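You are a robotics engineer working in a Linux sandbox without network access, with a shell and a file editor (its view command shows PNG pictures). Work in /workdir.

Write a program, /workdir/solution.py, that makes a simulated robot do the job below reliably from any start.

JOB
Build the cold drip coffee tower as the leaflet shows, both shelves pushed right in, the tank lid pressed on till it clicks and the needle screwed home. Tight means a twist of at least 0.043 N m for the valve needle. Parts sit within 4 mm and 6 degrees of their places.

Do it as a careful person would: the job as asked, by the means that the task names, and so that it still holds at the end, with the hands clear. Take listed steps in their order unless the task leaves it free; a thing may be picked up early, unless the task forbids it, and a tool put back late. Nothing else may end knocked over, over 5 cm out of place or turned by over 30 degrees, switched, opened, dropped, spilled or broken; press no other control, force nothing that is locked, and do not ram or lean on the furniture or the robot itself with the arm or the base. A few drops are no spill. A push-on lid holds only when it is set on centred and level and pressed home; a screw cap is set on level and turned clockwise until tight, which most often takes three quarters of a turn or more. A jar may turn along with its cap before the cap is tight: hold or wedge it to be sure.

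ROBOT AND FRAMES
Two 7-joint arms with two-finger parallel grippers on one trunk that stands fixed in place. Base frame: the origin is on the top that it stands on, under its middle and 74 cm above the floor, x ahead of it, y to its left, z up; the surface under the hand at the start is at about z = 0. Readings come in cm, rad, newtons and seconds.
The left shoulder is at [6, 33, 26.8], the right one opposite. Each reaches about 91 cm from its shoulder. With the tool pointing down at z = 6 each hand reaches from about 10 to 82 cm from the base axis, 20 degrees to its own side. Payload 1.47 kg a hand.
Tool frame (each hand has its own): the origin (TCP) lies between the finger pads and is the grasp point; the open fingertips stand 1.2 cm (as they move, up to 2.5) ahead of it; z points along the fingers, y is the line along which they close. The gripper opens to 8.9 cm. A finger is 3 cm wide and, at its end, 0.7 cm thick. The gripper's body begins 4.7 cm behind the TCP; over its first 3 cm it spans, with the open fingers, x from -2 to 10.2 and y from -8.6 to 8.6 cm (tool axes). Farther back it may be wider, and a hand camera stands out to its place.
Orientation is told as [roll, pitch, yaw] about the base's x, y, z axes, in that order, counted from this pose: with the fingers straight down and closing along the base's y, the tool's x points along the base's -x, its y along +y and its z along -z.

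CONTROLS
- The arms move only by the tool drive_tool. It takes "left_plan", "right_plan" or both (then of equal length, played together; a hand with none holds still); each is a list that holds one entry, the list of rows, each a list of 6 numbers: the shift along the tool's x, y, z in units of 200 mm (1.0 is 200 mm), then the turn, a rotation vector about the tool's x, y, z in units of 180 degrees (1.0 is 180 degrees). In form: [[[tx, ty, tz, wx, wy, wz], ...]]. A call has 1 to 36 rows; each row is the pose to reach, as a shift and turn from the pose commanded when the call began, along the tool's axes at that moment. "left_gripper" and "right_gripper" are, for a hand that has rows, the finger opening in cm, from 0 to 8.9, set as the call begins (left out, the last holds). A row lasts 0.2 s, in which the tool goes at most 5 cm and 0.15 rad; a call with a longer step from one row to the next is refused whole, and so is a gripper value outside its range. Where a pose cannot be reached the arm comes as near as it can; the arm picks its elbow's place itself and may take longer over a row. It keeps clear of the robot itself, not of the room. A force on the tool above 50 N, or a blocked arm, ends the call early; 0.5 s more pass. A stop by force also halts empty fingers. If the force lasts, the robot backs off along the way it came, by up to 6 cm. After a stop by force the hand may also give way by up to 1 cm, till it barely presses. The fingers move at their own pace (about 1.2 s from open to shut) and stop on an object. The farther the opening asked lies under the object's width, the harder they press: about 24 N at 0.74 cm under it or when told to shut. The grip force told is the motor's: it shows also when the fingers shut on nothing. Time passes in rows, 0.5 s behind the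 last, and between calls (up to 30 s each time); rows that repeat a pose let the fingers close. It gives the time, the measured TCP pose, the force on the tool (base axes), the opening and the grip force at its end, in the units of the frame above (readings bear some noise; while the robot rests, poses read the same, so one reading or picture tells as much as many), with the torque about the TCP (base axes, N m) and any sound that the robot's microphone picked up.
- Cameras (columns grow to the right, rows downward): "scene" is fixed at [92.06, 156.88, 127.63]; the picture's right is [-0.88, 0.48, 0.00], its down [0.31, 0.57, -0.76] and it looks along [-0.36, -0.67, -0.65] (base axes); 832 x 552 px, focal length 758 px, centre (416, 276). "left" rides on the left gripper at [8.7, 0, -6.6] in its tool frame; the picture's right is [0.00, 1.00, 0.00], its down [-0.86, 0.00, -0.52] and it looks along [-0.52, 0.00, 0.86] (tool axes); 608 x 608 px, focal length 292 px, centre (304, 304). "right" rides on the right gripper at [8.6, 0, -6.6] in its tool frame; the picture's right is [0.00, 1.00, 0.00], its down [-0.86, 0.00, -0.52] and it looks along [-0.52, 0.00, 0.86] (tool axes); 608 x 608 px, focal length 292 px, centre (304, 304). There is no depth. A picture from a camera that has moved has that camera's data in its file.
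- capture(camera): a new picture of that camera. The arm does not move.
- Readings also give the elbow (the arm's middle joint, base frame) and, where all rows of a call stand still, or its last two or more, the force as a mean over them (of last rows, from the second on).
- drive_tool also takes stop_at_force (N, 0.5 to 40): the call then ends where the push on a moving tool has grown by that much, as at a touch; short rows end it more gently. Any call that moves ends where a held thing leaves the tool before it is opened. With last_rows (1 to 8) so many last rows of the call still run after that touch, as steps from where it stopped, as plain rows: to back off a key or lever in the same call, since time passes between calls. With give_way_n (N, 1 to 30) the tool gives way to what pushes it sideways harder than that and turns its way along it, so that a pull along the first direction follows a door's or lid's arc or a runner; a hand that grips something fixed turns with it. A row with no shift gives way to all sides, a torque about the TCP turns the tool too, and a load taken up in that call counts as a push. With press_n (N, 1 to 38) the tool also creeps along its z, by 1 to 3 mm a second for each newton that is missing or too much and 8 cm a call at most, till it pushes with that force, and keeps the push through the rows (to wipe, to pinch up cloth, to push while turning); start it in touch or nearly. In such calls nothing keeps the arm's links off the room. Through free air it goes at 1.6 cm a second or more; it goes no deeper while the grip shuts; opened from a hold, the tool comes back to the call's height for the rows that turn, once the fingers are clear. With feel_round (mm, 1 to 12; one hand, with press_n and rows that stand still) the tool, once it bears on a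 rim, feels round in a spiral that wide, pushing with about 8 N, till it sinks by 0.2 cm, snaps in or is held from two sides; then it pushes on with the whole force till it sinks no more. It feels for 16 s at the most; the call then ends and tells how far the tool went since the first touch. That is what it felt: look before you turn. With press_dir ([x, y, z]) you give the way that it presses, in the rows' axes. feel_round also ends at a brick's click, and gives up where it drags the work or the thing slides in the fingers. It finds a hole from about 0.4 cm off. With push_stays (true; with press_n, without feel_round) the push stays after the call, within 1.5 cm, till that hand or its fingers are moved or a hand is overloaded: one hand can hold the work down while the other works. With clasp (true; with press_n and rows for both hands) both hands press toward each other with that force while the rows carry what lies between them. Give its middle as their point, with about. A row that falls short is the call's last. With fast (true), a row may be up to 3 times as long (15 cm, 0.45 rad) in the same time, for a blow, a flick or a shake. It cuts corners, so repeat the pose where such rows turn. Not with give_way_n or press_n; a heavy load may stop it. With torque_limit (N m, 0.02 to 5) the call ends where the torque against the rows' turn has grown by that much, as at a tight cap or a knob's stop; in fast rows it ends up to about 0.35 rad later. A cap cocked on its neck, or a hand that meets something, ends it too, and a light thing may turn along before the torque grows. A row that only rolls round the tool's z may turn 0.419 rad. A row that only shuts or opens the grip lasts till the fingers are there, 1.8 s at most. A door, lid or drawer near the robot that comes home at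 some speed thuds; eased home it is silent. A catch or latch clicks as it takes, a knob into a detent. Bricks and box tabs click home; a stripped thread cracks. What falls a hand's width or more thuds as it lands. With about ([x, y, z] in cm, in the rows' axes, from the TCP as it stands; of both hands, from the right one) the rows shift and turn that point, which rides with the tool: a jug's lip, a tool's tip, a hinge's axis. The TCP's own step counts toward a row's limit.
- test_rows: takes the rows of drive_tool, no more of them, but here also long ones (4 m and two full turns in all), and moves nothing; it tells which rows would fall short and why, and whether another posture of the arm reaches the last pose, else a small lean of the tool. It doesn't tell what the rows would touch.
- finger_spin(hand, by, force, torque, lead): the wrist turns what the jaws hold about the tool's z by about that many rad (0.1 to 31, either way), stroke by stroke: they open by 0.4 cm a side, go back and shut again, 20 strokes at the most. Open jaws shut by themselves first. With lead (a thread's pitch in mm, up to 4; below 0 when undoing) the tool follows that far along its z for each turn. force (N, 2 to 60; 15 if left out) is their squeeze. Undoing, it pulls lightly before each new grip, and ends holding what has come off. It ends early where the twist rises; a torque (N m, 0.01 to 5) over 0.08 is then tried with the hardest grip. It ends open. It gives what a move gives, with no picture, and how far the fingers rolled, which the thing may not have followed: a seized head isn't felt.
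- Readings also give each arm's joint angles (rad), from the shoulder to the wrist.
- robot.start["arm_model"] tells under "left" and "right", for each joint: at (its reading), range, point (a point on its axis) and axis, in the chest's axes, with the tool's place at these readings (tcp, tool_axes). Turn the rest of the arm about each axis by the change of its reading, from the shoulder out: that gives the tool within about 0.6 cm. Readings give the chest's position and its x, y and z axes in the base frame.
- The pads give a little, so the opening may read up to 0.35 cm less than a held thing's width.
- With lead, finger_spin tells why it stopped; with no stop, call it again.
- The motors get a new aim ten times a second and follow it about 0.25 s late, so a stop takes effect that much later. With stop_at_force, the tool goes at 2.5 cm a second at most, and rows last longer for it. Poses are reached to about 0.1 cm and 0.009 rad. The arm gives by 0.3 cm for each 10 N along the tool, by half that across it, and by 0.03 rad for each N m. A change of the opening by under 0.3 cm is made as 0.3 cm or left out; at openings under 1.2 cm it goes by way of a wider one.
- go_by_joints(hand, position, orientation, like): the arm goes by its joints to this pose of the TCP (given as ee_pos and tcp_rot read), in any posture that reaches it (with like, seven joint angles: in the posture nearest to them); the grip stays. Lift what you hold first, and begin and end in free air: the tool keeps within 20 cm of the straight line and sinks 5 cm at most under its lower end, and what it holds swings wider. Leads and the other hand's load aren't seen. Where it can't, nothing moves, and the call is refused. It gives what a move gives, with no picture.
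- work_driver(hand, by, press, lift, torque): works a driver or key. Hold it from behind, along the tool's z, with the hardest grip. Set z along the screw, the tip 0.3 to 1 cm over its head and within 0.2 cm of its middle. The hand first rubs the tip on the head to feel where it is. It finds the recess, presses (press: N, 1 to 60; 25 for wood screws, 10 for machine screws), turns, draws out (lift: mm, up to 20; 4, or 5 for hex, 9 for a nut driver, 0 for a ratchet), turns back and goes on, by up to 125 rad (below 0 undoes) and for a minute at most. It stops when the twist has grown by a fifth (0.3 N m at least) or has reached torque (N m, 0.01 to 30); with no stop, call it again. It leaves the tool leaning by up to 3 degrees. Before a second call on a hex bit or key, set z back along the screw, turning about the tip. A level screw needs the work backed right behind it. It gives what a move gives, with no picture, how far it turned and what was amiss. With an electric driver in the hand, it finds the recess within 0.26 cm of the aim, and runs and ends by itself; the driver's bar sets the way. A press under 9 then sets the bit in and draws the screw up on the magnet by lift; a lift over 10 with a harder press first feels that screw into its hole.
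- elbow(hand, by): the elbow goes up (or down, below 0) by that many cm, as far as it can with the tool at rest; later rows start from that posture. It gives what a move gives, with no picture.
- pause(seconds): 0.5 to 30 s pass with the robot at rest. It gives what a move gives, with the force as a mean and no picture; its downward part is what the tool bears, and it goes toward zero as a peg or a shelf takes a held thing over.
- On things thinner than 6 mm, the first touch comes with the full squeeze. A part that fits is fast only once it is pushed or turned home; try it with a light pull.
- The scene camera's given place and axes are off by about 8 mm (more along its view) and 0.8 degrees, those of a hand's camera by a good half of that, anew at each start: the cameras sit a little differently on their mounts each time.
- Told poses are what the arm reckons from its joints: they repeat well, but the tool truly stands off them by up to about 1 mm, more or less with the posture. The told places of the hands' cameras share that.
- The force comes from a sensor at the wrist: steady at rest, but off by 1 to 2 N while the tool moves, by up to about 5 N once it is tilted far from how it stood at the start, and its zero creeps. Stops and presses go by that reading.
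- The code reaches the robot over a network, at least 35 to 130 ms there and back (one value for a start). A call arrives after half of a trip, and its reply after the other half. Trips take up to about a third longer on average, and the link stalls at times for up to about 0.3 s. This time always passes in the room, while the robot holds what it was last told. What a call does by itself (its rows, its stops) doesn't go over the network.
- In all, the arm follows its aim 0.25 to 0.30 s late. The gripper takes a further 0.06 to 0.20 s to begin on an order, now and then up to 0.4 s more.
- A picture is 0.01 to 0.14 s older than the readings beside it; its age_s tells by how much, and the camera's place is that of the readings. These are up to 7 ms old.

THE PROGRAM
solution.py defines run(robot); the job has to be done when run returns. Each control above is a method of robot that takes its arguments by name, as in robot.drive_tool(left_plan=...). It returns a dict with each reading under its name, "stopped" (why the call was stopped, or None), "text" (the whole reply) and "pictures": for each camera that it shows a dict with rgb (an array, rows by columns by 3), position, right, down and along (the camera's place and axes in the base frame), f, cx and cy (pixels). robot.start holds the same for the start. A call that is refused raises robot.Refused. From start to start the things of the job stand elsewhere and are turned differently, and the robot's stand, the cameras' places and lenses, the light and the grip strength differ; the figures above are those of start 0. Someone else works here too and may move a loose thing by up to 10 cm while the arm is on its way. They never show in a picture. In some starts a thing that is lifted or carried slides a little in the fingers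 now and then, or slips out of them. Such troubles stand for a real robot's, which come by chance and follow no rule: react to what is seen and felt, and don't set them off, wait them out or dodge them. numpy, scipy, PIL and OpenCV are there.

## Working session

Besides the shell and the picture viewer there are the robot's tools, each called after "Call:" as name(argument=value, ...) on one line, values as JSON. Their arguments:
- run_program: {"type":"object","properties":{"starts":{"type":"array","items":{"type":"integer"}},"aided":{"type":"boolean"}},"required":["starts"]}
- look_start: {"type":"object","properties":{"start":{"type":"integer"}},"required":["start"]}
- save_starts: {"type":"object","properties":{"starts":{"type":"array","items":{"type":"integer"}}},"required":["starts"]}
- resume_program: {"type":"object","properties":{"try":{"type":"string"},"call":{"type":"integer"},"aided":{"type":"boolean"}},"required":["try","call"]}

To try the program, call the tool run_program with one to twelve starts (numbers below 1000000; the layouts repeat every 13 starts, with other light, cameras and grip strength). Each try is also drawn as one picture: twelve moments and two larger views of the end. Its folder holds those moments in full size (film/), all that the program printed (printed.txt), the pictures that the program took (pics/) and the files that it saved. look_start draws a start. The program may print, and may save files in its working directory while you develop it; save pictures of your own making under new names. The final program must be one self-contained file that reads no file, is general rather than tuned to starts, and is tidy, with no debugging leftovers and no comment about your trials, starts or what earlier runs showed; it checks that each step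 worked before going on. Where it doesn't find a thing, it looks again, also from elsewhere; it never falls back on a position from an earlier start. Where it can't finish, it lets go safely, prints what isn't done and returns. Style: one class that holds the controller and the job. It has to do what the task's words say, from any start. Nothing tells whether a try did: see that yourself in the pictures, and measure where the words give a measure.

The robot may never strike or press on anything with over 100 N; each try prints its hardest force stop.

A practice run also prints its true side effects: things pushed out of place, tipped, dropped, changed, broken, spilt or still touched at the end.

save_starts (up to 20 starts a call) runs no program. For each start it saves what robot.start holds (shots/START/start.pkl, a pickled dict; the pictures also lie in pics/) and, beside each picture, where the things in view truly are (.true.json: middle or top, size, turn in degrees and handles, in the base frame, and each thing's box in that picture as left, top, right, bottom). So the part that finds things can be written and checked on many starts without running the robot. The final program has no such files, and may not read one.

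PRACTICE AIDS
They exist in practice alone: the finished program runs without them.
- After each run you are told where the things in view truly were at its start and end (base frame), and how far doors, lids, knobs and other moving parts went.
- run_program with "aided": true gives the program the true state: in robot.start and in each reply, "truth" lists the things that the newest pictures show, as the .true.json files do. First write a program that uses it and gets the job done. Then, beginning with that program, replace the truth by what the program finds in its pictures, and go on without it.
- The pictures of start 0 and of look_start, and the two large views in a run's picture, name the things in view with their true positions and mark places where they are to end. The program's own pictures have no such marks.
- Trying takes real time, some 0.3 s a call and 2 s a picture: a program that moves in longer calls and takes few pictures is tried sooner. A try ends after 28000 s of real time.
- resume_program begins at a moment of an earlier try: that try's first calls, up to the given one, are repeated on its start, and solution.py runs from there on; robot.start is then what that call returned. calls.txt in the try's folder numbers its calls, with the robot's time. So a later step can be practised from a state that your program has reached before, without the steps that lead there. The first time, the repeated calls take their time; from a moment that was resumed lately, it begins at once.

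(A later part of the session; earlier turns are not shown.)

View /tmp/m173.png

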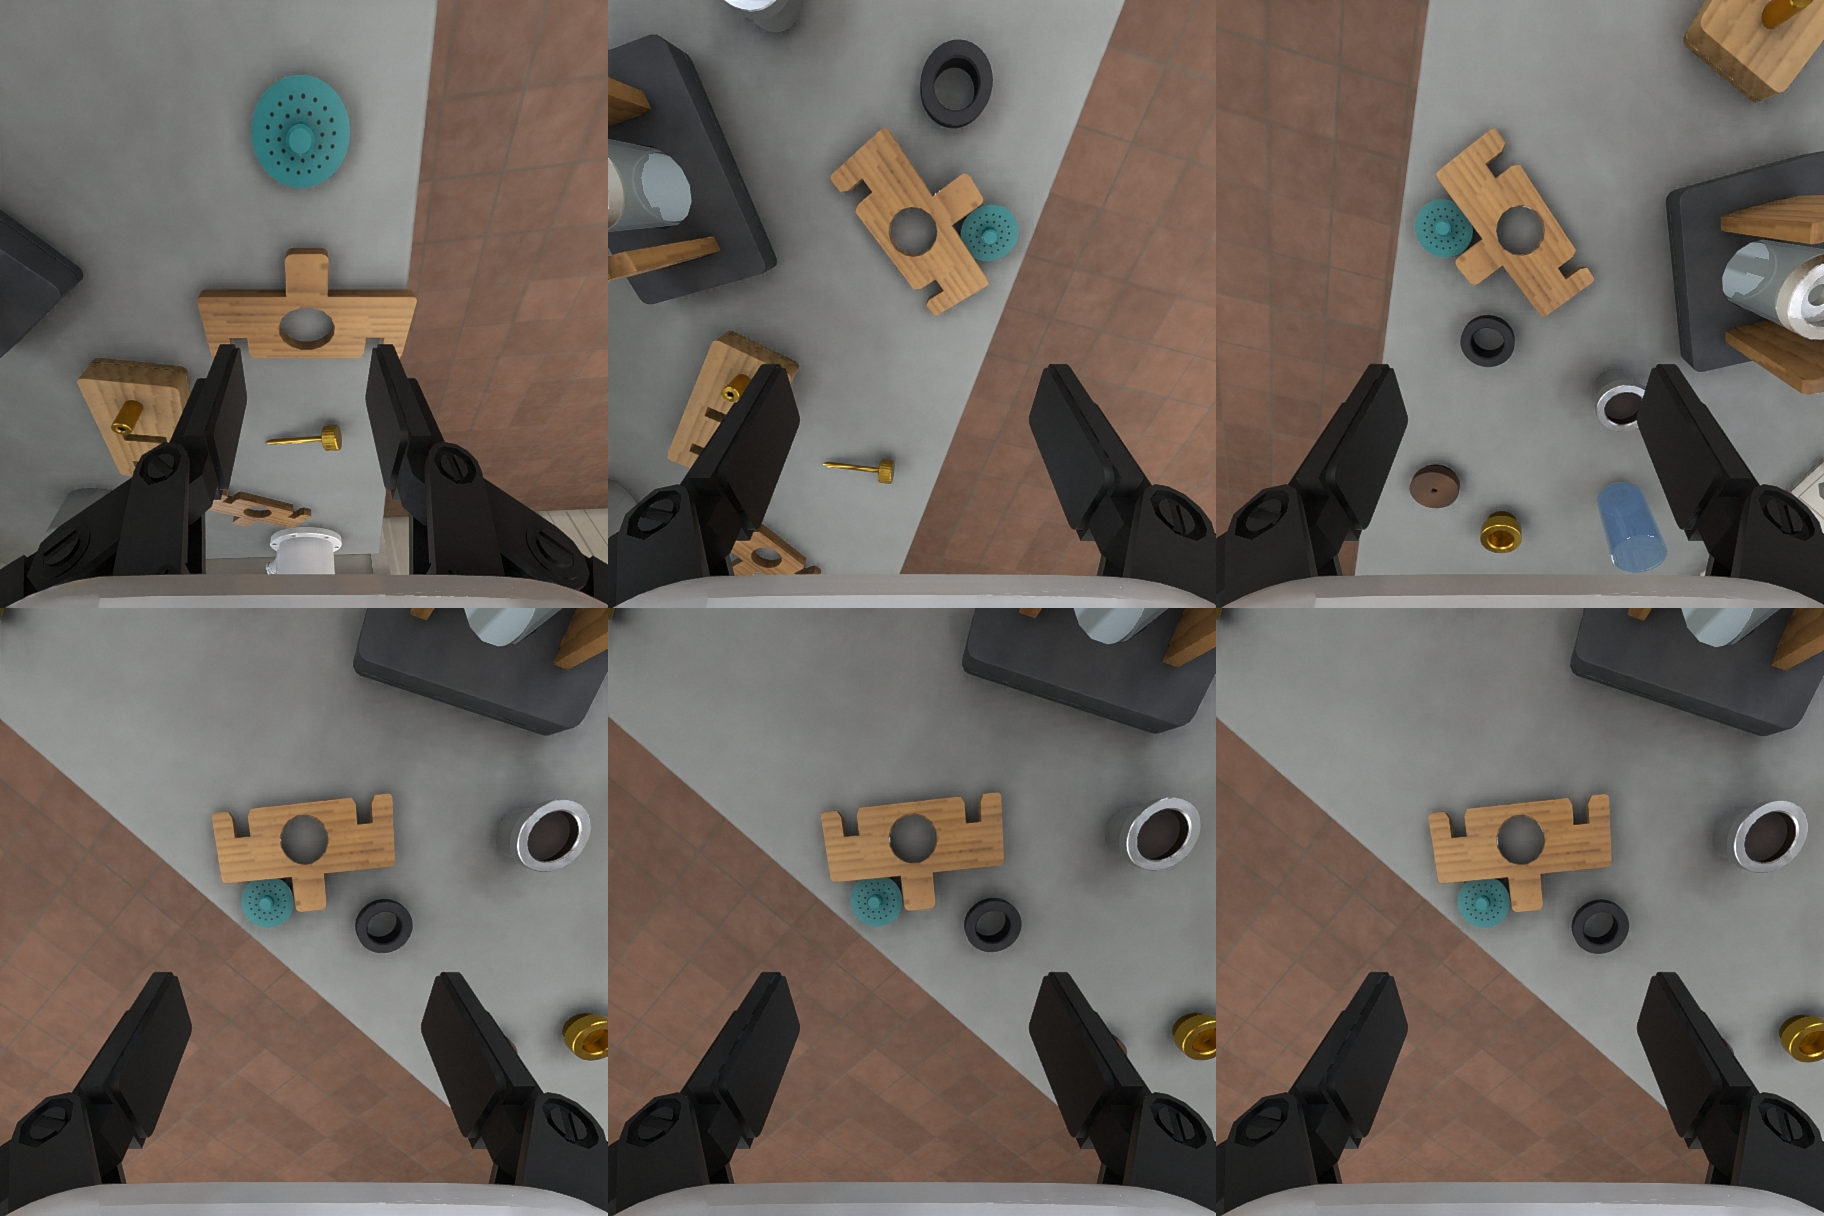

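```bash
cd /workdir && wc -l dev/job.py && sed -n 1,420p dev/job.py
```

```text
1023 dev/job.py
from contextlib import suppress
from itertools import product

from see import *

# Width between the pads, and the height of the fingertips over the part's foot.
GRIPS = {"carafe": (5.76, 4.4), "ring": (5.76, 0.88), "collar": (5.18, 0.95), "glass": (4.96, 4.5),
         "basket": (5.34, 1.5), "plate": (1.3, 1.05), "nozzle": (5.18, 1.25), "tank": (5.76, 4.2),
         "lid": (5.78, 0.78), "base": (3.4, 1.2), "upright": (1.2, 20.7), "shelf": (2.78, 0.28), "needle": (2.36, 0)}
COLLAR_SQUEEZE = 3.6
SIDEWAYS = np.array([0, -0.3, 0.3, -0.6, 0.6])
UPRIGHTS = {"first upright": 5.2, "second upright": -5.2}
SLOT_DEPTH = 1.7
SHELVES = {"lower shelf": 10.67, "upper shelf": 22.2}
# What each round part sits on, and how deep it goes in there.
SEATS = {"carafe": ("base", 1.78), "ring": ("carafe", 0.8), "collar": ("lower shelf", 0.8), "glass": ("collar", 1.6),
         "basket": ("glass", 3.0), "plate": ("basket", 0.6), "nozzle": ("upper shelf", 1.15), "tank": ("nozzle", 1.1),
         "lid": ("tank", 0.7), "needle": ("lid", 6.4)}
# These go in between the uprights, where the fingers have to close from front and back.
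BETWEEN = ("collar", "glass", "basket", "plate", "nozzle")
ORDER = ["carafe", "ring", *UPRIGHTS, "lower shelf", "collar", "glass", "basket", "plate", "upper shelf", "nozzle",
         "tank", "lid", "needle"]
# The ring is sought last, since the basket's rim looks much like it.
LOOSE = [*SHELVES, *sorted(SEATS, key="ring".__eq__)]
# The needle is tight at 0.043 N m; the strokes go on till the wrist reads well over that.
LEAST_TWIST, AMPLE_TWIST = 0.048, 0.055


def aimed(point, yaw, lean, seen):
    """The tool pose whose camera has a point at the place `seen` in its own frame."""
    pose = tool_pose((0, 0, 0), yaw, lean)
    return shifted(pose, np.asarray(point) - apply(pose @ CAMERA, seen))


def grasps_of(kind):
    """Tool poses in a part's own frame, each with its cost."""
    width, tips = GRIPS[kind]
    back = frame((0, 0, -tip_length(COLLAR_SQUEEZE if kind == "collar" else width)))
    if kind == "upright":
        return [(tool_pose(UP * tips, yaw) @ back, 0) for yaw in (np.pi / 2, -np.pi / 2)]
    if kind == "shelf":
        ways = (0.1, -5.2, 0, 1), (0.3, -5.2, 0.27, 8), (-0.4, -4.7, 0.42, 16), (-0.75, -4.7, 0.85, 20)
        return [(tool_pose((0, y, tips + up), side * np.pi / 2, -side * lean) @ back, cost - side)
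                for side in (1, -1) for lean, y, up, cost in ways]
    if kind == "needle":
        ways = (0.55, 0.48, 1), (0.8, 0.6, 0), (1.05, 0.76, 1), (1.3, 0.95, 2), (1.55, 0.8, 4)
        return [(tool_pose(UP * 7.75, np.pi, -angle) @ back @ frame((0.5, 0, deep)), cost)
                for angle, deep, cost in ways]
    if kind == "base":
        return [(tool_pose((0, y, tips + 1.2 * abs(lean)), yaw, lean) @ back, 10 * abs(lean))
                for lean in (0, 0.3, -0.3) for y in (4.3, -4.3) for yaw in (0, np.pi)]
    grasps = []
    for lean in (0, 0.2, 0.4, -0.25, -0.5):
        # A leaning finger's low corner has to clear a ledge under the grip.
        aside = 1.05 if kind == "collar" and lean >= 0 else 0.7 * np.sign(lean) * (kind in ("plate", "nozzle"))
        rise = 0.8 * abs(lean) * (kind in ("plate", "nozzle"))
        grasps += [(tool_pose(UP * (tips + rise), yaw, lean) @ back @ frame((aside, 0, 0)), 25 * abs(lean))
                   for yaw in TURNS]
    return grasps


def likeliest(finds):
    """Of some pairs of a merit and a thing, the one of most merit."""
    return max(finds, key=lambda find: find[0])


def has_fallen(name, pose):
    return kind_of(name) in FALLS and pose[2, 2] < 0.9


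def middle_of(name, pose):
    """The point of the table under a thing's middle."""
    return apply(pose, UP * height_of(name) / 2) * [1, 1, 0]


def pointing_of(pose):
    """The bearing of a lying thing's top."""
    return np.arctan2(pose[1, 2], pose[0, 2])


def upended(name, pose):
    return pose @ frame(UP * height_of(name), spin("y", np.pi))


def girth(kind):
    return 2 * SHAPES[kind][1][0][5]


def righted(kind, hold):
    """The most nearly upright pose on the table to which the hand can turn a fallen part, if any."""
    balls, square = hand_balls(girth(kind)), standing((0, 0, 0), np.arctan2(hold[1, 0], hold[1, 1]))
    falls = (0, 85, -85) if height_of(kind) > 3 else (40, -40, 55, -55, 70, -70, 80, -80)
    for fall in falls * int(abs(hold[1, 2]) < 0.7):
        rest = resting(kind, fall) @ square
        if min(apply(rest @ np.linalg.inv(hold), balls[:, :3])[:, 2] - balls[:, 3]) > 0.15:
            return rest
    return None


def righting_grasps(kind, pose):
    """Grasps of a fallen part across its waist, leaning toward its top so that it can be turned up.

    Where that leaves no room, a tall part can be taken by its ends and laid down elsewhere.
    """
    pointing, grasps = pointing_of(pose), []
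    tip = tip_length(COLLAR_SQUEEZE if kind == "collar" else girth(kind))
    offsets = range(-12, 7, 3) if kind == "upright" else [0]
    for offset, bearing in product(offsets, TURNS if pose[2, 2] < -0.99 else [pointing]):
        waist = apply(pose, waist_of(kind) + offset * UP)
        corner = waist - UP * min(waist[2] - 0.25, 1.3)
        for lean in (1.2, 1.1, 0.95, 0.8, 0.4, 0.1, -0.1, -0.45, -0.6):
            tool = tool_pose(corner, bearing + np.pi * (lean < 0), lean) @ frame((1.5 * np.sign(lean), 0, -tip))
            rest = righted(kind, np.linalg.inv(tool) @ pose)
            if rest is not None:
                grasps.append((tool, 12 * np.arccos(min(1, rest[2, 2])) + abs(lean - 0.95) + 0.1 * offset ** 2))
    if 3 < height_of(kind) < FULL_OPEN and abs(pose[2, 2]) < 0.3:
        middle, back = middle_of(kind, pose), frame((0, 0, -tip_length(height_of(kind))))
        grasps += [(tool_pose(middle + UP * (0.3 + 1.5 * abs(lean)), pointing + side * np.pi / 2, lean) @ back,
                    25 + 9 * abs(lean)) for side in (1, -1) for lean in (0, 0.4, -0.4)]
    return [(np.linalg.inv(pose) @ tool, cost) for tool, cost in grasps]


def balls_round(name):
    """Spheres that cover a thing, in its own frame."""
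    balls = []
    for x, y, low, high, half_x, half_y, _ in SHAPES[kind_of(name)][1]:
        radius = min(half_x, half_y, max((high - low) / 2, 1.0))
        along = [np.linspace(-half + radius, half - radius, int(np.ceil(half / radius))) if half > radius else [0]
                 for half in (half_x, half_y, (high - low) / 2)]
        balls += [(x + i, y + j, (low + high) / 2 + k, 1.1 * radius) for i, j, k in product(*along)]
    return np.array(balls)


class Job(See):
    def __init__(self, robot):
        super().__init__(robot)
        self.built = ["base"]
        self.ways_out = []
        self.table = None
        self.width, self.lay = 0.0, None
        self.mark_room(oriented=False)

    def note(self, *a):
        pass

    # ---- finding things ----

    def reach_to(self, points, hand=None):
        """How far points lie from the axis of an arm."""
        return np.linalg.norm(np.asarray(points)[..., :2] - self.chains[hand or self.hand]["points"][0, :2], axis=-1)

    def view_point(self, point, distance, lowest, yaws=TURNS, costs=np.zeros(12), best_lean=0.3):
        """Looks at a point from about that distance, with the TCP no lower than `lowest`."""
        options = [(aimed(point, yaw, lean, distance * unit((0, -0.25, 1))), cost + 2 * abs(lean - best_lean))
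                   for yaw, cost in zip(yaws, costs) for lean in (-0.3, 0, 0.2, 0.4, 0.6, 0.8, 1.0)]
        poses = np.array([shifted(pose, UP * max(0, lowest - pose[2, 3])) for pose, _ in options])
        targets = point + UP + 2.5 * np.array([heading(angle) for angle in TURNS[::2]])
        rays = np.linspace(targets, (poses @ CAMERA)[:, None, :3, 3], 30)[4:]
        screened = (distance_to(self.obstacles(["leaflet"]), rays) < 0).any(axis=0).mean(axis=1)
        costs = np.array([cost for _, cost in options]) + 8 * screened
        costs += 0.5 * np.maximum(0, 20 - self.reach_to(poses[:, :3, 3]))
        try:
            self.go(poses[:, None], FULL_OPEN, costs=costs, least=2.5)
        except RuntimeError:
            return []
        return [self.look()]

    def other_yaws(self):
        """Yaws that show a thing from another side than the hand sees it now."""
        return yaw_of(self.aim) + np.pi + TURNS[3:10]

    def find(self, name, views, near=None, least=0.3):
        merit, pose = self.search(views, name, near)
        self.note("search", name, merit, pose)
        if merit > least:
            self.things[name] = pose
            self.astray.pop(name, None)
        return merit > least

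    def recognise(self, views, name, near=None):
        """The merit and the pose of the likeliest way in which a thing stands or lies on the table."""
        # A flat or long thing may lie across others, so only those that look like it are taken out for it.
        known = [other for other in self.things
                 if name in SEATS or other == "leaflet" or SHAPES[kind_of(other)][0] == SHAPES[kind_of(name)][0]]
        broad = [other for other in self.things if name in SEATS and kind_of(other) in BROAD]
        views, finds = [self.blanked(view, known) for view in views], []
        for fall in (0, *FALLS.get(kind_of(name), ())):
            over = self.things if fall and name in UPRIGHTS else broad
            merit, pose = self.search(views, name, near, fall, over)
            if merit and fall and name in UPRIGHTS:
                merit, pose = self.propped(views, name, pose)
            finds.append((merit * (0.87 if fall == 180 else 0.75 if name in UPRIGHTS and not fall else 1), pose))
        self.note("recognise", name, *[merit for merit, _ in finds])
        return likeliest(finds)

    def perched(self, views, name, guess):
        """The merit and the pose of a round part that may rest on or against a broad thing, seen from a slant."""
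        (inside, colours, _), spot, votes = probes(name), middle_of(name, guess), 1.0
        for turn in (np.pi / 2, np.pi):
            yaws = yaw_of(self.aim) + turn + 2 * SIDEWAYS
            views = views + self.view_point(spot + 2 * UP, 22, 9 + height_of(name), yaws, 3 * np.abs(SIDEWAYS), -0.3)
        grid = spot + np.mgrid[-4:4:0.2, -4:4:0.2, 1:7:0.2].reshape(3, -1).T
        for view in views:
            blur = 0.3 * girth(name) * view["f"] / np.linalg.norm(self.camera(view)[:3, 3] - spot)
            patch = cv2.GaussianBlur((view["labels"] == colours[0]).astype(np.float32), (0, 0), blur)
            votes *= 0.01 + self.sample({**view, "patch": patch}, "patch", grid)
        middle, centre = grid[votes.argmax()], frame(inside.mean(axis=0))

        def settled(start, free):
            slack, pivot = ([1, 1, 1, 0.3, 0.3, 0], start @ centre) if free else (ON_TABLE, None)
            pose, _, found = self.fit(views, name, start, slack, 0.8, pivot)
            shown = np.mean([self.sample(view, "labels", apply(pose, inside)) == colours for view in views])
            sunk, inverted = apply(pose, rims(name)[:, :3])[:, 2].min() < -0.3, pose[2, 2] < -0.9
            return found * np.sqrt(shown) * (0.4 if sunk else 0.72 if inverted else 0.8) * (0.9 if free else 1), pose

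        def tipped(pivot, tilts):
            turns = [(tilt, yaw) for tilt in tilts for yaw in np.arange(0, 6, 0.7 / max(np.sin(tilt), 0.1))]
            return [settled(pivot @ frame(rotation=spin("yz", turn)) @ np.linalg.inv(centre), True) for turn in turns]

        rests = [guess] + [standing(middle * [1, 1, 0]) @ resting(name, fall) for fall in (0, 180)]
        finds = [settled(shifted(rest, level * UP), False) for rest in rests for level in (0, 1.0, 2.3, 2.6)]
        finds += tipped(frame(middle), TURNS[:7])
        for _ in range(3):
            finds += tipped(likeliest(finds)[1] @ centre, (0, 0.4))
        self.note("perched", name, *[merit for merit, _ in finds[:12]], likeliest(finds[12:])[0])
        return likeliest(finds)

    def propped(self, views, name, pose):
        """Measures a fallen upright in all six freedoms and all ways round, since it may lie on other things."""
        middle = standing(middle_of(name, pose), pointing_of(pose))
        starts = [middle @ standing(UP, yaw) @ resting("upright", 90) @ standing((0, 0, 0), face)
                  for yaw in (0, np.pi) for face in (0, np.pi)]
        pose, _, found = max((self.fit(views, name, start, np.repeat([1.5, 0.1], 3), 1.8, middle) for start in starts),
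                             key=lambda fit: fit[2])
        return found ** 2 - 0.1, pose

    def free_slots(self, name):
        """The poses in which an upright can stand in the parts block."""
        slots = [self.things["block"] @ standing((x, 0, 0.6), yaw) for yaw in (0, np.pi) for x in RACK_SLOTS]
        others = [self.things[other] for other in UPRIGHTS if other != name and other in self.things]
        return [slot for slot in slots if all(apart(slot, other) > 2 for other in others)]

    def find_aloft(self, name, last):
        """The pose of a part that has dropped onto the parts block or onto its place on the tower, if it has."""
        seats = self.free_slots(name) if name in UPRIGHTS else []
        if self.table is not None and name in ORDER and ORDER.index(name) == len(self.built) - 1:
            seats.append(self.place_of(name))
        seats = sorted([seat for seat in seats if apart(seat, last) < 10], key=lambda seat: apart(seat, last))
        if not seats:
            return None
        height, (inside, colours, _), best = height_of(name), probes(kind_of(name)), (0.55, None)
        outlook = seats[0][:3, 3] + UP * height / 2, 24 + height, seats[0][2, 3] + height + 5
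        views = self.view_point(*outlook) + self.view_point(*outlook, self.other_yaws())
        # It may also stand beside its seat, on the rim.
        rim = seats[0][2, 3] + (SEATS[name][1] if name in SEATS else SLOT_DEPTH)
        perch = standing((*(seats[0] if name in SEATS else last)[:2, 3], rim), yaw_of(last))
        starts = seats + [shifted(perch, (1.3 * i, 1.3 * j, 0)) for i, j in product(range(-2, 3), repeat=2)]
        if name in UPRIGHTS:
            starts += [seat @ frame((0, y, 1), spin("x", tilt))
                       for seat in seats[:2] for y in (-0.7, 0.7) for tilt in (-0.2, -0.1, 0.1, 0.2)]
        for start in starts:
            slack = [0.5, 0.5, 0.3, 0.06 * (start[2, 2] < 0.999), 0, 0.1 * (name not in SEATS)]
            pose, _, found = self.fit(views, name, start, slack, 0.8)
            points = apply(pose @ np.linalg.inv(resting(kind_of(name))), inside)
            shown = max((np.mean(self.sample(view, "labels", points) == colours) for view in views), default=0)
            if found > best[0] and (name in CLEAR or shown > 0.5):
                best = found, pose
        self.note("aloft", name, *best)
        return best[1]

    def hunt(self, name, last):
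        """Finds a thing that is no longer in its last known pose."""
        self.things.pop(name, None)
        self.astray[name] = last
        if not self.held:
            self.grip(FULL_OPEN)
        pose = self.find_aloft(name, last)
        pose = self.comb_table(name, middle_of(name, last)) if pose is None else pose
        # From above an upright looks the same both ways round; one that still stands faces as it did.
        if name in UPRIGHTS and not has_fallen(name, pose) and pose[:3, 1] @ last[:3, 1] < 0:
            pose = pose @ standing((0, 0, 0), np.pi)
        # The carafe's ends look alike, so it is taken to point as it did.
        if name == "carafe" and pose[:3, 2] @ last[:3, 2] < -0.5:
            pose = upended(name, pose)
        self.note("hunted", name, pose)
        self.things[name] = pose
        del self.astray[name]

    def comb_table(self, name, last):
        """The pose of a thing on the table, sought round the spot where it last was and then all over."""
        close, best = 26 + height_of("rack" if name == "block" else name), (0.0, None)
        middle = self.things["base"][:3, 3] if "base" in self.things else last
        around = [middle + radius * heading(angle) for radius in (22, 48) for angle in TURNS[1::2]]
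        around.sort(key=lambda spot: np.linalg.norm(spot - last))
        spots = [(last, close + 10), (last, 50)] + [(spot, 50) for spot in around]
        broad = self.obstacles([other for other in self.things if kind_of(other) not in BROAD])
        for count, (spot, distance) in enumerate(spots):
            views = self.view_point(spot, distance, 0.7 * distance, self.other_yaws() if count == 1 else TURNS)
            merit, pose = self.recognise(views, name, None if count else last)
            if merit > 0.2:
                views += self.view_point(middle_of(name, pose), close, 0.7 * close, self.other_yaws())
                merit, pose = self.recognise(views, name, middle_of(name, pose))
                if merit and name in FALLS and distance_to(broad, middle_of(name, pose)) < 4:
                    merit, pose = likeliest([(0.7 * merit, pose), self.perched(views, name, pose)])
                best = likeliest([best, (merit, pose)])
            if best[0] > max(0.28, 0.45 - 0.05 * count):
                return best[1]
        raise RuntimeError(f"the {name} is nowhere to be seen")

    def calibrate(self, views):
        """Measures the base together with the camera's place on the hand."""
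        for reach in (1.5, 0.5):
            self.things["base"], self.mounts[self.hand], found = self.fit(
                views, "base", self.things["base"], ON_TABLE, reach, mount_slack=np.repeat([0.5, 0.01], 3))
        self.note("calibrated", found, self.things["base"], self.mounts[self.hand][:3, 3])
        return found > 0.6

    def swap_hands(self):
        self.hand = HANDS[self.hand == "left"]

    def park(self):
        """Takes the arm up and out of the other arm's way."""
        shoulder = self.chains[self.hand]["points"][0]
        options = [(tool_pose(shoulder * [1, 1, 0] + 41 * UP + radius * heading(bearing), bearing + turn),
                    0.2 * (35 - radius) + 4 * abs(bearing - 0.8 * np.sign(shoulder[1])))
                   for bearing in np.arange(-0.8, 0.9, 0.2) for radius in (27, 35) for turn in (2, 3, 4)]
        self.go([[pose] for pose, _ in options], FULL_OPEN, costs=np.array([cost for _, cost in options]), least=4)

    def view_leaflet(self, views, distance):
        """Measures the leaflet, which stands with its back to the wall; gives the new views."""
        if "leaflet" not in self.things and not self.find("leaflet", views, least=0.12):
            return []
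        new = self.view_point(self.things["leaflet"][:3, 3], distance, 36)
        if self.find("leaflet", views + new, least=0.2) and new:
            self.mark_room()
        return new

    def view_around(self):
        """Wide views of the table on all sides of the base."""
        base = self.things["base"][:3, 3]
        return [view for angle in TURNS[::2] for view in self.view_point(base + 30 * heading(angle), 50, 36)]

    def survey(self):
        """Finds all things; the arm nearer to the base is to build."""
        views, scene = [], self.look("scene")
        self.find("leaflet", [scene], least=0.12)
        for self.hand in HANDS:
            self.line(shifted(self.aim, UP * (42 - self.aim[2, 3])))
        for self.hand, side in zip(HANDS, (1, -1)):
            poses = [aimed((36 - inward / 2, side * (30 - inward), 0), side * np.pi / 2, 0.54, (0, 0, 54))
                     for inward in (0, 6, 12)]
            self.go([[pose] for pose in poses], FULL_OPEN, costs=np.array([0, 2, 4]))
            views.append(self.look())
        for name in ("rack", "base"):
            self.find(name, views)
        if "base" not in self.things:
            self.hunt("base", frame((40, 0, 0)))
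        self.mark_room(oriented=False)
        base = self.things["base"][:3, 3]
        self.hand = HANDS[int(base[1] > 0)]
        self.park()
        self.swap_hands()
        views = [view for view in views if view["hand"] == self.hand]
        views += self.view_leaflet([scene, *views], 68)
        views += self.view_around()
        self.calibrate(views)
        views += self.view_leaflet([scene, *views], 50)
        self.mark_room()
        for name in [name for name in ["rack", *LOOSE] if not self.find(name, views)]:
            self.hunt(name, frame(base))
        self.mark_room()
        feet = [pose[:3, 3] for pose in self.things.values()] + [chain["points"][0] for chain in self.chains.values()]
        self.table = ConvexHull(np.array(feet)[:, :2]).equations
        self.things["block"] = self.things.pop("rack")
        for name, x in zip(UPRIGHTS, RACK_SLOTS):
            self.things[name] = self.things["block"] @ frame((x, 0, 0.6))
        return views

    def measure_base(self, views=()):
        """Measures the base from close by on all sides, and settles which side is its front."""
        for _ in range(3):
            # Close views alone cannot tell a turn of the base from a roll of the camera.
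            views = views or self.view_around()
            close, top = [], self.things["base"][:3, 3] + 2.6 * UP
            for yaw in TURNS[::3]:
                close += self.view_point(top, 22, 11, yaw + SIDEWAYS, 3 * np.abs(SIDEWAYS))
            if self.find("base", close, self.things["base"][:3, 3]) and self.calibrate([*views, *close]):
                return self.choose_front()
            views = ()
            self.hunt("base", self.things["base"])
        raise RuntimeError("the base could not be measured")

    def refit(self, view, name, slack, reach=0.3, least=0.35):
        """Measures a thing anew near its known place; gives the share of its edges seen, or 0 if it is not there."""
        before = self.things[name]
        pose, _, found = self.fit([view], name, before, slack, reach)
        self.note("refit", name, found, pose[:3, 3] - before[:3, 3], pose)
        if found < least:
            return 0.0
        self.things[name] = pose
        return found

    # ---- handling ----

    def settle(self, goal):
        """Drives to a pose; gives the correction for what the arm still stood off it."""
        self.line(goal, hold=2)
        error = goal @ np.linalg.inv(self.measured())
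        self.line(error @ goal, hold=2)
        return error

    def back_out(self):
        while self.ways_out:
            with suppress(OutOfReach):
                self.line(self.ways_out.pop(), step=2)

    def let_go(self, opening):
        self.things[self.held] = self.measured() @ self.hold
        self.held, self.load = None, np.zeros((0, 4))
        self.grip(min(opening, FULL_OPEN))
```

```bash
cd /workdir && sed -n 420,730p dev/job.py
```

```text
        self.grip(min(opening, FULL_OPEN))

    def locate(self, name, least=0.42):
        """Measures a part that is to be picked; tells whether it was as expected, and else finds it anew."""
        view, pose = self.look(), self.things[name]
        fallen = has_fallen(name, pose)
        turned, raised = fallen or name not in SEATS or name == "needle", pose[2, 3] > 0.7 and not fallen
        found = self.refit(view, name, [1, 1, 0.5 * raised, 0, 0, 0.1 * turned], 0.5, 0.25 if fallen else least)
        if found < 0.7 and name in FLAT and not raised and abs(pose[2, 2]) > 0.99:
            flipped = standing(pose[:3, 3] * [1, 1, 0]) @ resting(name, 0 if fallen else 180)
            flipped, _, better = self.fit([view], name, flipped, ON_TABLE)
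            self.note("flipped", better)
            if better > max(found + 0.2, 0.6):
                self.things[name] = flipped
                self.back_out()
                return False
        if not found:
            self.back_out()
            if name in UPRIGHTS:
                self.follow_block()
            self.hunt(name, pose)
        return found > 0

    def follow_block(self):
        """Finds the parts block anew, and with it the uprights that stand in it."""
        before = self.things["block"]
        try:
            self.hunt("block", before)
        finally:
            change = self.things.setdefault("block", before) @ np.linalg.inv(before)
        for name in UPRIGHTS:
            if name in self.things and apart(self.things[name], before) < 6:
                self.things[name] = change @ self.things[name]

    def is_gripping(self, name):
        """Tells whether the shut fingers have the part between them; the soft collar shows by the force alone."""
        if name == "collar":
            return self.reading("gripper_force") > 3.5
        return abs(self.reading("opening") - self.width) < 0.5

    def grasp(self, name, onward=()):
        """Shuts the fingers on a part, in a posture from which it can be moved by those offsets; gives the grasp."""
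        kind, balked = kind_of(name), []
        for _ in range(5):
            if name in self.astray:
                self.hunt(name, self.astray[name])
            fallen = has_fallen(name, self.things[name])
            options = righting_grasps(kind, self.things[name]) if fallen else grasps_of(kind)
            on_tower = name in SEATS and apart(self.things[name], self.things["base"]) < 3
            if on_tower and name in BETWEEN and not fallen:
                self.things[name] = standing(self.things[name][:3, 3], yaw_of(self.things["base"]))
                options = [(grasp, cost) for grasp, cost in options if abs(grasp[1, 1]) > 0.99]
            grasps = [grasp for grasp, _ in options]
            costs = [cost + 20 * any(np.allclose(grasp, bad, atol=0.05) for bad in balked) for grasp, cost in options]
            opening = FULL_OPEN if fallen else GRIPS[kind][0] + 2.2
            lift = UP * (6 if name in UPRIGHTS and not fallen else 9)
            self.grip(opening)
            routes = [[shifted(self.things[name] @ grasp, offset) for offset in (lift, lift / 2, 0 * lift, *onward)]
                      for grasp in grasps]
            near, least = ([name, *self.neighbours(name)], -0.5) if on_tower else ([name], 0.3)
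            grasp = grasps[self.go(routes, opening, near, np.array(costs), least)]
            self.width = (height_of(kind) if abs(grasp[2, 1]) > 0.7 else girth(kind)) if fallen else GRIPS[kind][0]
            if not self.locate(name):
                continue
            self.ways_out = [shifted(self.things[name] @ grasp, lift)]
            try:
                self.line(shifted(self.things[name] @ grasp, UP * 4))
                blocked = self.line(self.things[name] @ grasp, step=0.5, hold=2, stop_at_force=6)
            except OutOfReach:
                balked.append(grasp)
                self.back_out()
                continue
            if name not in UPRIGHTS and not fallen and not self.locate(name, 0.27):
                continue
            miss = (self.measured() - self.things[name] @ grasp)[:3, 3]
            if np.abs(miss[:2]).max() > 0.15 and not blocked:
                self.line(self.things[name] @ grasp, step=0.5, hold=2)
            if abs(miss[2]) < 0.25:
                self.grip(COLLAR_SQUEEZE if name == "collar" else 0)
                self.note("grip", name, self.reading("opening"), self.reading("gripper_force"), miss)
                if self.is_gripping(name):
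                    return grasp
            self.note("missed", name, miss, self.reading("opening"))
            self.grip(opening)
            self.back_out()
            if name != "base":
                self.astray[name] = self.things[name]
        raise (OutOfReach if balked else RuntimeError)("it could not be gripped")

    def sound_carafe(self):
        """Feels with the shut fingers whether a standing carafe is open at the top, and notes which way up it is."""
        pose = self.things["carafe"]
        if abs(pose[2, 2]) < 0.9:
            return
        self.grip(0)
        top = apply(pose, UP * height_of("carafe") * (pose[2, 2] > 0))
        touches = [tool_pose(top + UP * tip_length(0), yaw) for yaw in TURNS]
        touch = touches[self.go([[shifted(at, 5 * UP), shifted(at, -UP)] for at in touches], 0, ["carafe"])]
        self.ways_out = [self.aim]
        self.line(shifted(touch, UP))
        closed = self.line(shifted(touch, -UP), step=0.15, stop_at_force=3)
        self.note("sounded", closed, self.measured()[2, 3] - touch[2, 3])
        self.back_out()
        if closed == (pose[2, 2] > 0):
            self.things["carafe"] = upended("carafe", pose)

    def pick(self, name):
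        grasp, balls = self.grasp(name), balls_round(name)
        pose = self.things.pop(name)
        hold = np.linalg.inv(self.measured()) @ pose
        self.lay = shifted(pose, -middle_of(name, pose)) if has_fallen(name, pose) else None
        self.held, self.hold = name, shifted(hold, (0, -(hold @ grasp)[1, 3], 0))
        self.load = np.c_[apply(self.hold, balls[:, :3]), balls[:, 3]]
        self.line(shifted(self.aim, UP * 2.5), step=0.4)
        self.back_out()
        if not self.is_gripping(name):
            self.lose()

    def check_hold(self, view):
        """Measures how the held thing sits in the fingers, where it may have slid."""
        tool, opening = view["tool"], float(self.reading("opening"))
        if not self.is_gripping(self.held):
            self.lose()
        long, thin, soft = self.held in UPRIGHTS, self.held == "needle", self.held == "collar"
        aslant = thin or self.lay is not None
        expected = tool @ np.diag([1, opening / GRIPS["collar"][0] if soft else 1, 1, 1]) @ self.hold

        def change_within(slack, reach, drop=0.0):
            pose, _, found = self.fit([view], self.held, shifted(expected, -drop * UP), slack, reach, tool)
            change = np.linalg.inv(tool) @ pose @ np.linalg.inv(expected) @ tool
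            self.note("hold", self.held, found, change[:3, 3], np.degrees(Rotation.from_matrix(change[:3, :3]).as_rotvec()))
            return found - 0.06 * drop, change

        firm_slack = [0.3, 0.05, 0.15 if aslant else 0.005, 0.01, 0.1 if long else 0.002, 0.01]
        slid_slack = [0.5, 0.05, 0.005 if long and not aslant else 0.5, 0.01, 0.1, 0.01]
        tall, rigid = self.held in (*CLEAR, "basket"), self.held in SEATS and not (thin or soft)
        drops = (0, 0.8, 1.6) if tall else (0, 0.7) if rigid else [0]
        firm_found, firm = change_within(firm_slack, 0.3)
        slid_found, slid = likeliest(change_within(slid_slack, 0.7, drop) for drop in drops)
        plain = not thin and (abs(slid[2, 3]) > 0.2 or abs(slid[0, 2]) > 0.045)
        if max(firm_found, slid_found) < 0.35:
            raise RuntimeError("it does not sit in the fingers as it should")
        self.hold = (slid if slid_found > firm_found + (0.04 if plain else 0.22) else firm) @ self.hold

    def lower(self, place, depth, stride=0.11):
        """Lowers the held thing into a place, feeling round for the way in."""
        goal = place @ np.linalg.inv(self.hold)
        self.line(shifted(goal, UP * (self.aim[2, 3] - goal[2, 3])))
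        self.ways_out.append(self.aim)
        self.line(shifted(goal, UP * (depth + 3)))
        if self.line(shifted(goal, UP * (depth + 0.35)), step=0.4, stop_at_force=4):
            raise RuntimeError("something is in its way")
        goal = self.settle(shifted(goal, UP * (depth + 0.35))) @ goal
        for x, y in ((0, 0), (1, 0), (-1, 0), (0, 1), (0, -1), (2, 0), (-2, 0)):
            aside = stride * apply(standing((0, 0, 0), yaw_of(goal)), (x, y, 0))
            self.line(shifted(goal, aside + UP * (depth + 0.35)), step=0.5)
            # A needle whose point is off hangs aslant, so its head comes back over the hole on the way down.
            self.line(shifted(goal, aside * (self.held != "needle") - 0.4 * UP), step=0.1, stop_at_force=3)
            high = (self.measured() @ self.hold)[2, 3] - place[2, 3]
            self.note("lowered", (x, y), high, self.reading("ft_force"))
            if high < {"upright": 0.8, "collar": 0.55}.get(kind_of(self.held), min(0.35, depth / 2)):
                return
            self.line(shifted(goal, aside + UP * (depth + 0.35)), step=0.5)
        raise RuntimeError("it does not go in")

    def feel_slide(self, spot):
        """Touches the held thing down on a level spot, which tells how far it has slid down in the fingers."""
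        goal = spot @ np.linalg.inv(self.hold)
        self.line(shifted(self.aim, UP * (goal[2, 3] + 3.5 - self.aim[2, 3])), step=1)
        self.line(shifted(goal, 3.5 * UP))
        self.line(shifted(goal, -1.0 * UP), step=0.15, stop_at_force=3)
        pose = self.measured() @ self.hold
        self.note("felt", pose[2, 3] - spot[2, 3])
        self.hold = np.linalg.inv(self.measured()) @ shifted(pose, UP * (spot[2, 3] - pose[2, 3]))
        self.line(shifted(self.aim, 3 * UP))

    def table_spots(self, middle, spacing):
        """Points of a grid round `middle` that are surely on the table."""
        spots = middle * [1, 1, 0] + spacing * np.array([(i, j, 0) for i in range(-12, 13) for j in range(-12, 13)])
        return spots[(spots[:, :2] @ self.table[:, :2].T + self.table[:, 2]).max(axis=1) < 1]

    def set_down(self, builder, site=None):
        """Puts the held part on a free spot that the building arm reaches well, away from the tower's site."""
        site = self.things["base"][:3, 3] if site is None else site
        name, spots = self.held, self.table_spots(site, 3.5)
        if name in UPRIGHTS:
            with suppress(RuntimeError):
                self.plant(name, "block")
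            self.back_out()
        if not self.held:
            return
        faults = [np.abs(self.reach_to(spots, builder) - 42) - 10, self.reach_to(spots) - 62,
                  32 - self.reach_to(spots, HANDS[builder == "left"]), 24 - np.linalg.norm(spots, axis=1),
                  22 - np.linalg.norm(spots - site, axis=1), 2 * (9 - distance_to(self.obstacles(), spots + UP))]
        costs = 0.1 * (np.maximum(faults, 0) ** 2).sum(axis=0)
        ranked = np.argsort(costs)
        rests = [resting(kind_of(name))] if self.lay is None else [righted(kind_of(name), self.hold), self.lay]
        for rest, chosen in product([rest for rest in rests if rest is not None], (ranked[:12], ranked[12:48:3])):
            with suppress(OutOfReach):
                return self.rest_on(spots[chosen], costs[chosen], rest, builder)
        raise OutOfReach("there is no place to put it down")

    def rest_on(self, spots, costs, rest, builder):
        """Lets the held part go on the best of some spots, standing or lying as `rest` tells."""
        name, costs = self.held, np.repeat(costs, 6)
        places = [standing(spot, yaw) @ rest for spot in spots for yaw in TURNS[::2]]
        routes = [[shifted(place @ np.linalg.inv(self.hold), UP * z) for z in (9, 4, 0)] for place in places]
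        if has_fallen(name, rest):
            # To be turned up next, it has to lie crosswise to the arm, with room for the hand beyond its top.
            shoulder = self.chains[builder]["points"][0, :2]
            tools = [tool_pose(middle_of(name, place) + 2 * UP, pointing_of(place), 0.95) for place in places]
            costs += 5 * np.abs([place[:2, 2] @ unit(place[:2, 3] - shoulder) for place in places])
            costs += 4 * np.maximum(0, 2 - self.hand_gap(np.array(tools), FULL_OPEN))
        index = self.go(routes, FULL_OPEN, costs=costs, least=1.5)
        self.ways_out = [self.aim]
        self.line(routes[index][1])
        self.line(shifted(routes[index][2], -0.4 * UP), step=0.25, stop_at_force=3)
        self.let_go(self.width + 2)
        self.things[name] = places[index]
        self.back_out()
        if has_fallen(name, rest):
            self.astray[name] = places[index]

    def fetch(self, name):
        """The other arm brings over a part that the building arm cannot take."""
        builder = self.hand
        self.park()
        self.swap_hands()
        try:
            self.pick(name)
            self.set_down(builder)
        finally:
            self.back_out()
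            self.park()
            self.hand = builder

    # ---- the base ----

    def make_room(self):
        """Slides the base outward if it stands too near the arm to build on; tells whether it did."""
        base = self.things["base"]
        if self.reach_to(base[:3, 3]) > 27:
            return False
        balls, options = balls_round("base"), []
        for spot in self.table_spots(base[:3, 3], 1.5):
            swept = apply(base, balls[:, :3]) + np.linspace(0.3, 1, 6)[:, None, None] * (spot - base[:3, 3])
            blocking, cost = [], 0.2 * np.linalg.norm(spot - base[:3, 3]) + 0.5 * max(0, 33 - self.reach_to(spot))
            for name, pose in self.things.items():
                shape = self.solids_of(name, pose)
                upset = name in SEATS and not np.allclose(pose[2], resting(name)[2], atol=0.1)
                near = distance_to(shape, spot + 2 * UP) < (0 if name in ORDER[:2] else 11)
                if name != "base" and (upset or near or distance_to(shape, swept).min() < 2.8):
                    blocking.append(name)
            if self.reach_to(spot) > 27.5 and set(blocking) <= set(LOOSE):
                options.append((cost + 3 * len(blocking), blocking, spot))
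        if not options:
            return False
        _, blocking, spot = min(options, key=lambda option: option[0])
        self.note("site", spot, blocking)
        for name in blocking:
            self.pick(name)
            self.set_down(self.hand, spot)
        self.drag_base(spot)
        return True

    def drag_base(self, spot):
        """Takes the base by the wall of its hollow and slides it to a spot, bearing part of its weight."""
        way = spot - self.things["base"][:3, 3]
        self.grasp("base", [way / 3, 2 * way / 3, way, way + 9 * UP])
        start, rise, free = self.aim, 0.3, self.reading("ft_force")
        if np.linalg.norm(self.things["base"][:3, 3] + way - spot) < 1:
            self.line(shifted(start, rise * UP))
            for share in np.linspace(0, 1, int(np.linalg.norm(way) / 2) + 2)[1:]:
                blocked = self.line(shifted(start, share * way + rise * UP), step=0.3, stop_at_force=20)
                drag = self.reading("ft_force") - free
                self.note("drag", share, rise, drag, blocked)
                if blocked or np.linalg.norm(drag) > 20:
                    break
                rise = np.clip(rise + 0.02 * (drag[2] + 5), 0.2, 0.8)
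        self.things["base"] = shifted(self.things["base"], (self.measured() - start)[:3, 3] * [1, 1, 0])
        self.grip(GRIPS["base"][0] + 1.5)
        self.ways_out = [shifted(self.aim, 9 * UP)]
        self.back_out()
        self.locate("base")

    def shelf_route(self, base, name, hold):
        goal = base @ frame(UP * SHELVES[name]) @ np.linalg.inv(hold)
        return [shifted(goal, -out * base[:3, 1]) for out in (9, 4.5, 0)]

    def choose_front(self):
        """The base is the same from both sides: the front is where the shelves go in with most room."""
        sides = [self.things["base"] @ standing((0, 0, 0), yaw) for yaw in (0, np.pi)]
        hold = np.linalg.inv(grasps_of("shelf")[0][0])
        for base in sorted(sides, key=lambda side: abs(self.reach_to(apply(side, (0, -10, 0))) - 45)):
            try:
                for name in SHELVES:
                    self.choose([self.shelf_route(base, name, hold)], GRIPS["shelf"][0], UPRIGHTS)
            except RuntimeError:
                continue
            self.things["base"] = base
            return
        raise RuntimeError("the shelves cannot be pushed in from either side")

    # ---- building ----

    def line_up(self, places, depth, top, back, near):
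        """Goes to where the held thing and its support are seen together; gives the best of some places."""
        routes = []
        for place in places:
            goal = place @ np.linalg.inv(self.hold)
            above = shifted(goal, UP * (top + 3 - place[2, 3]))
```

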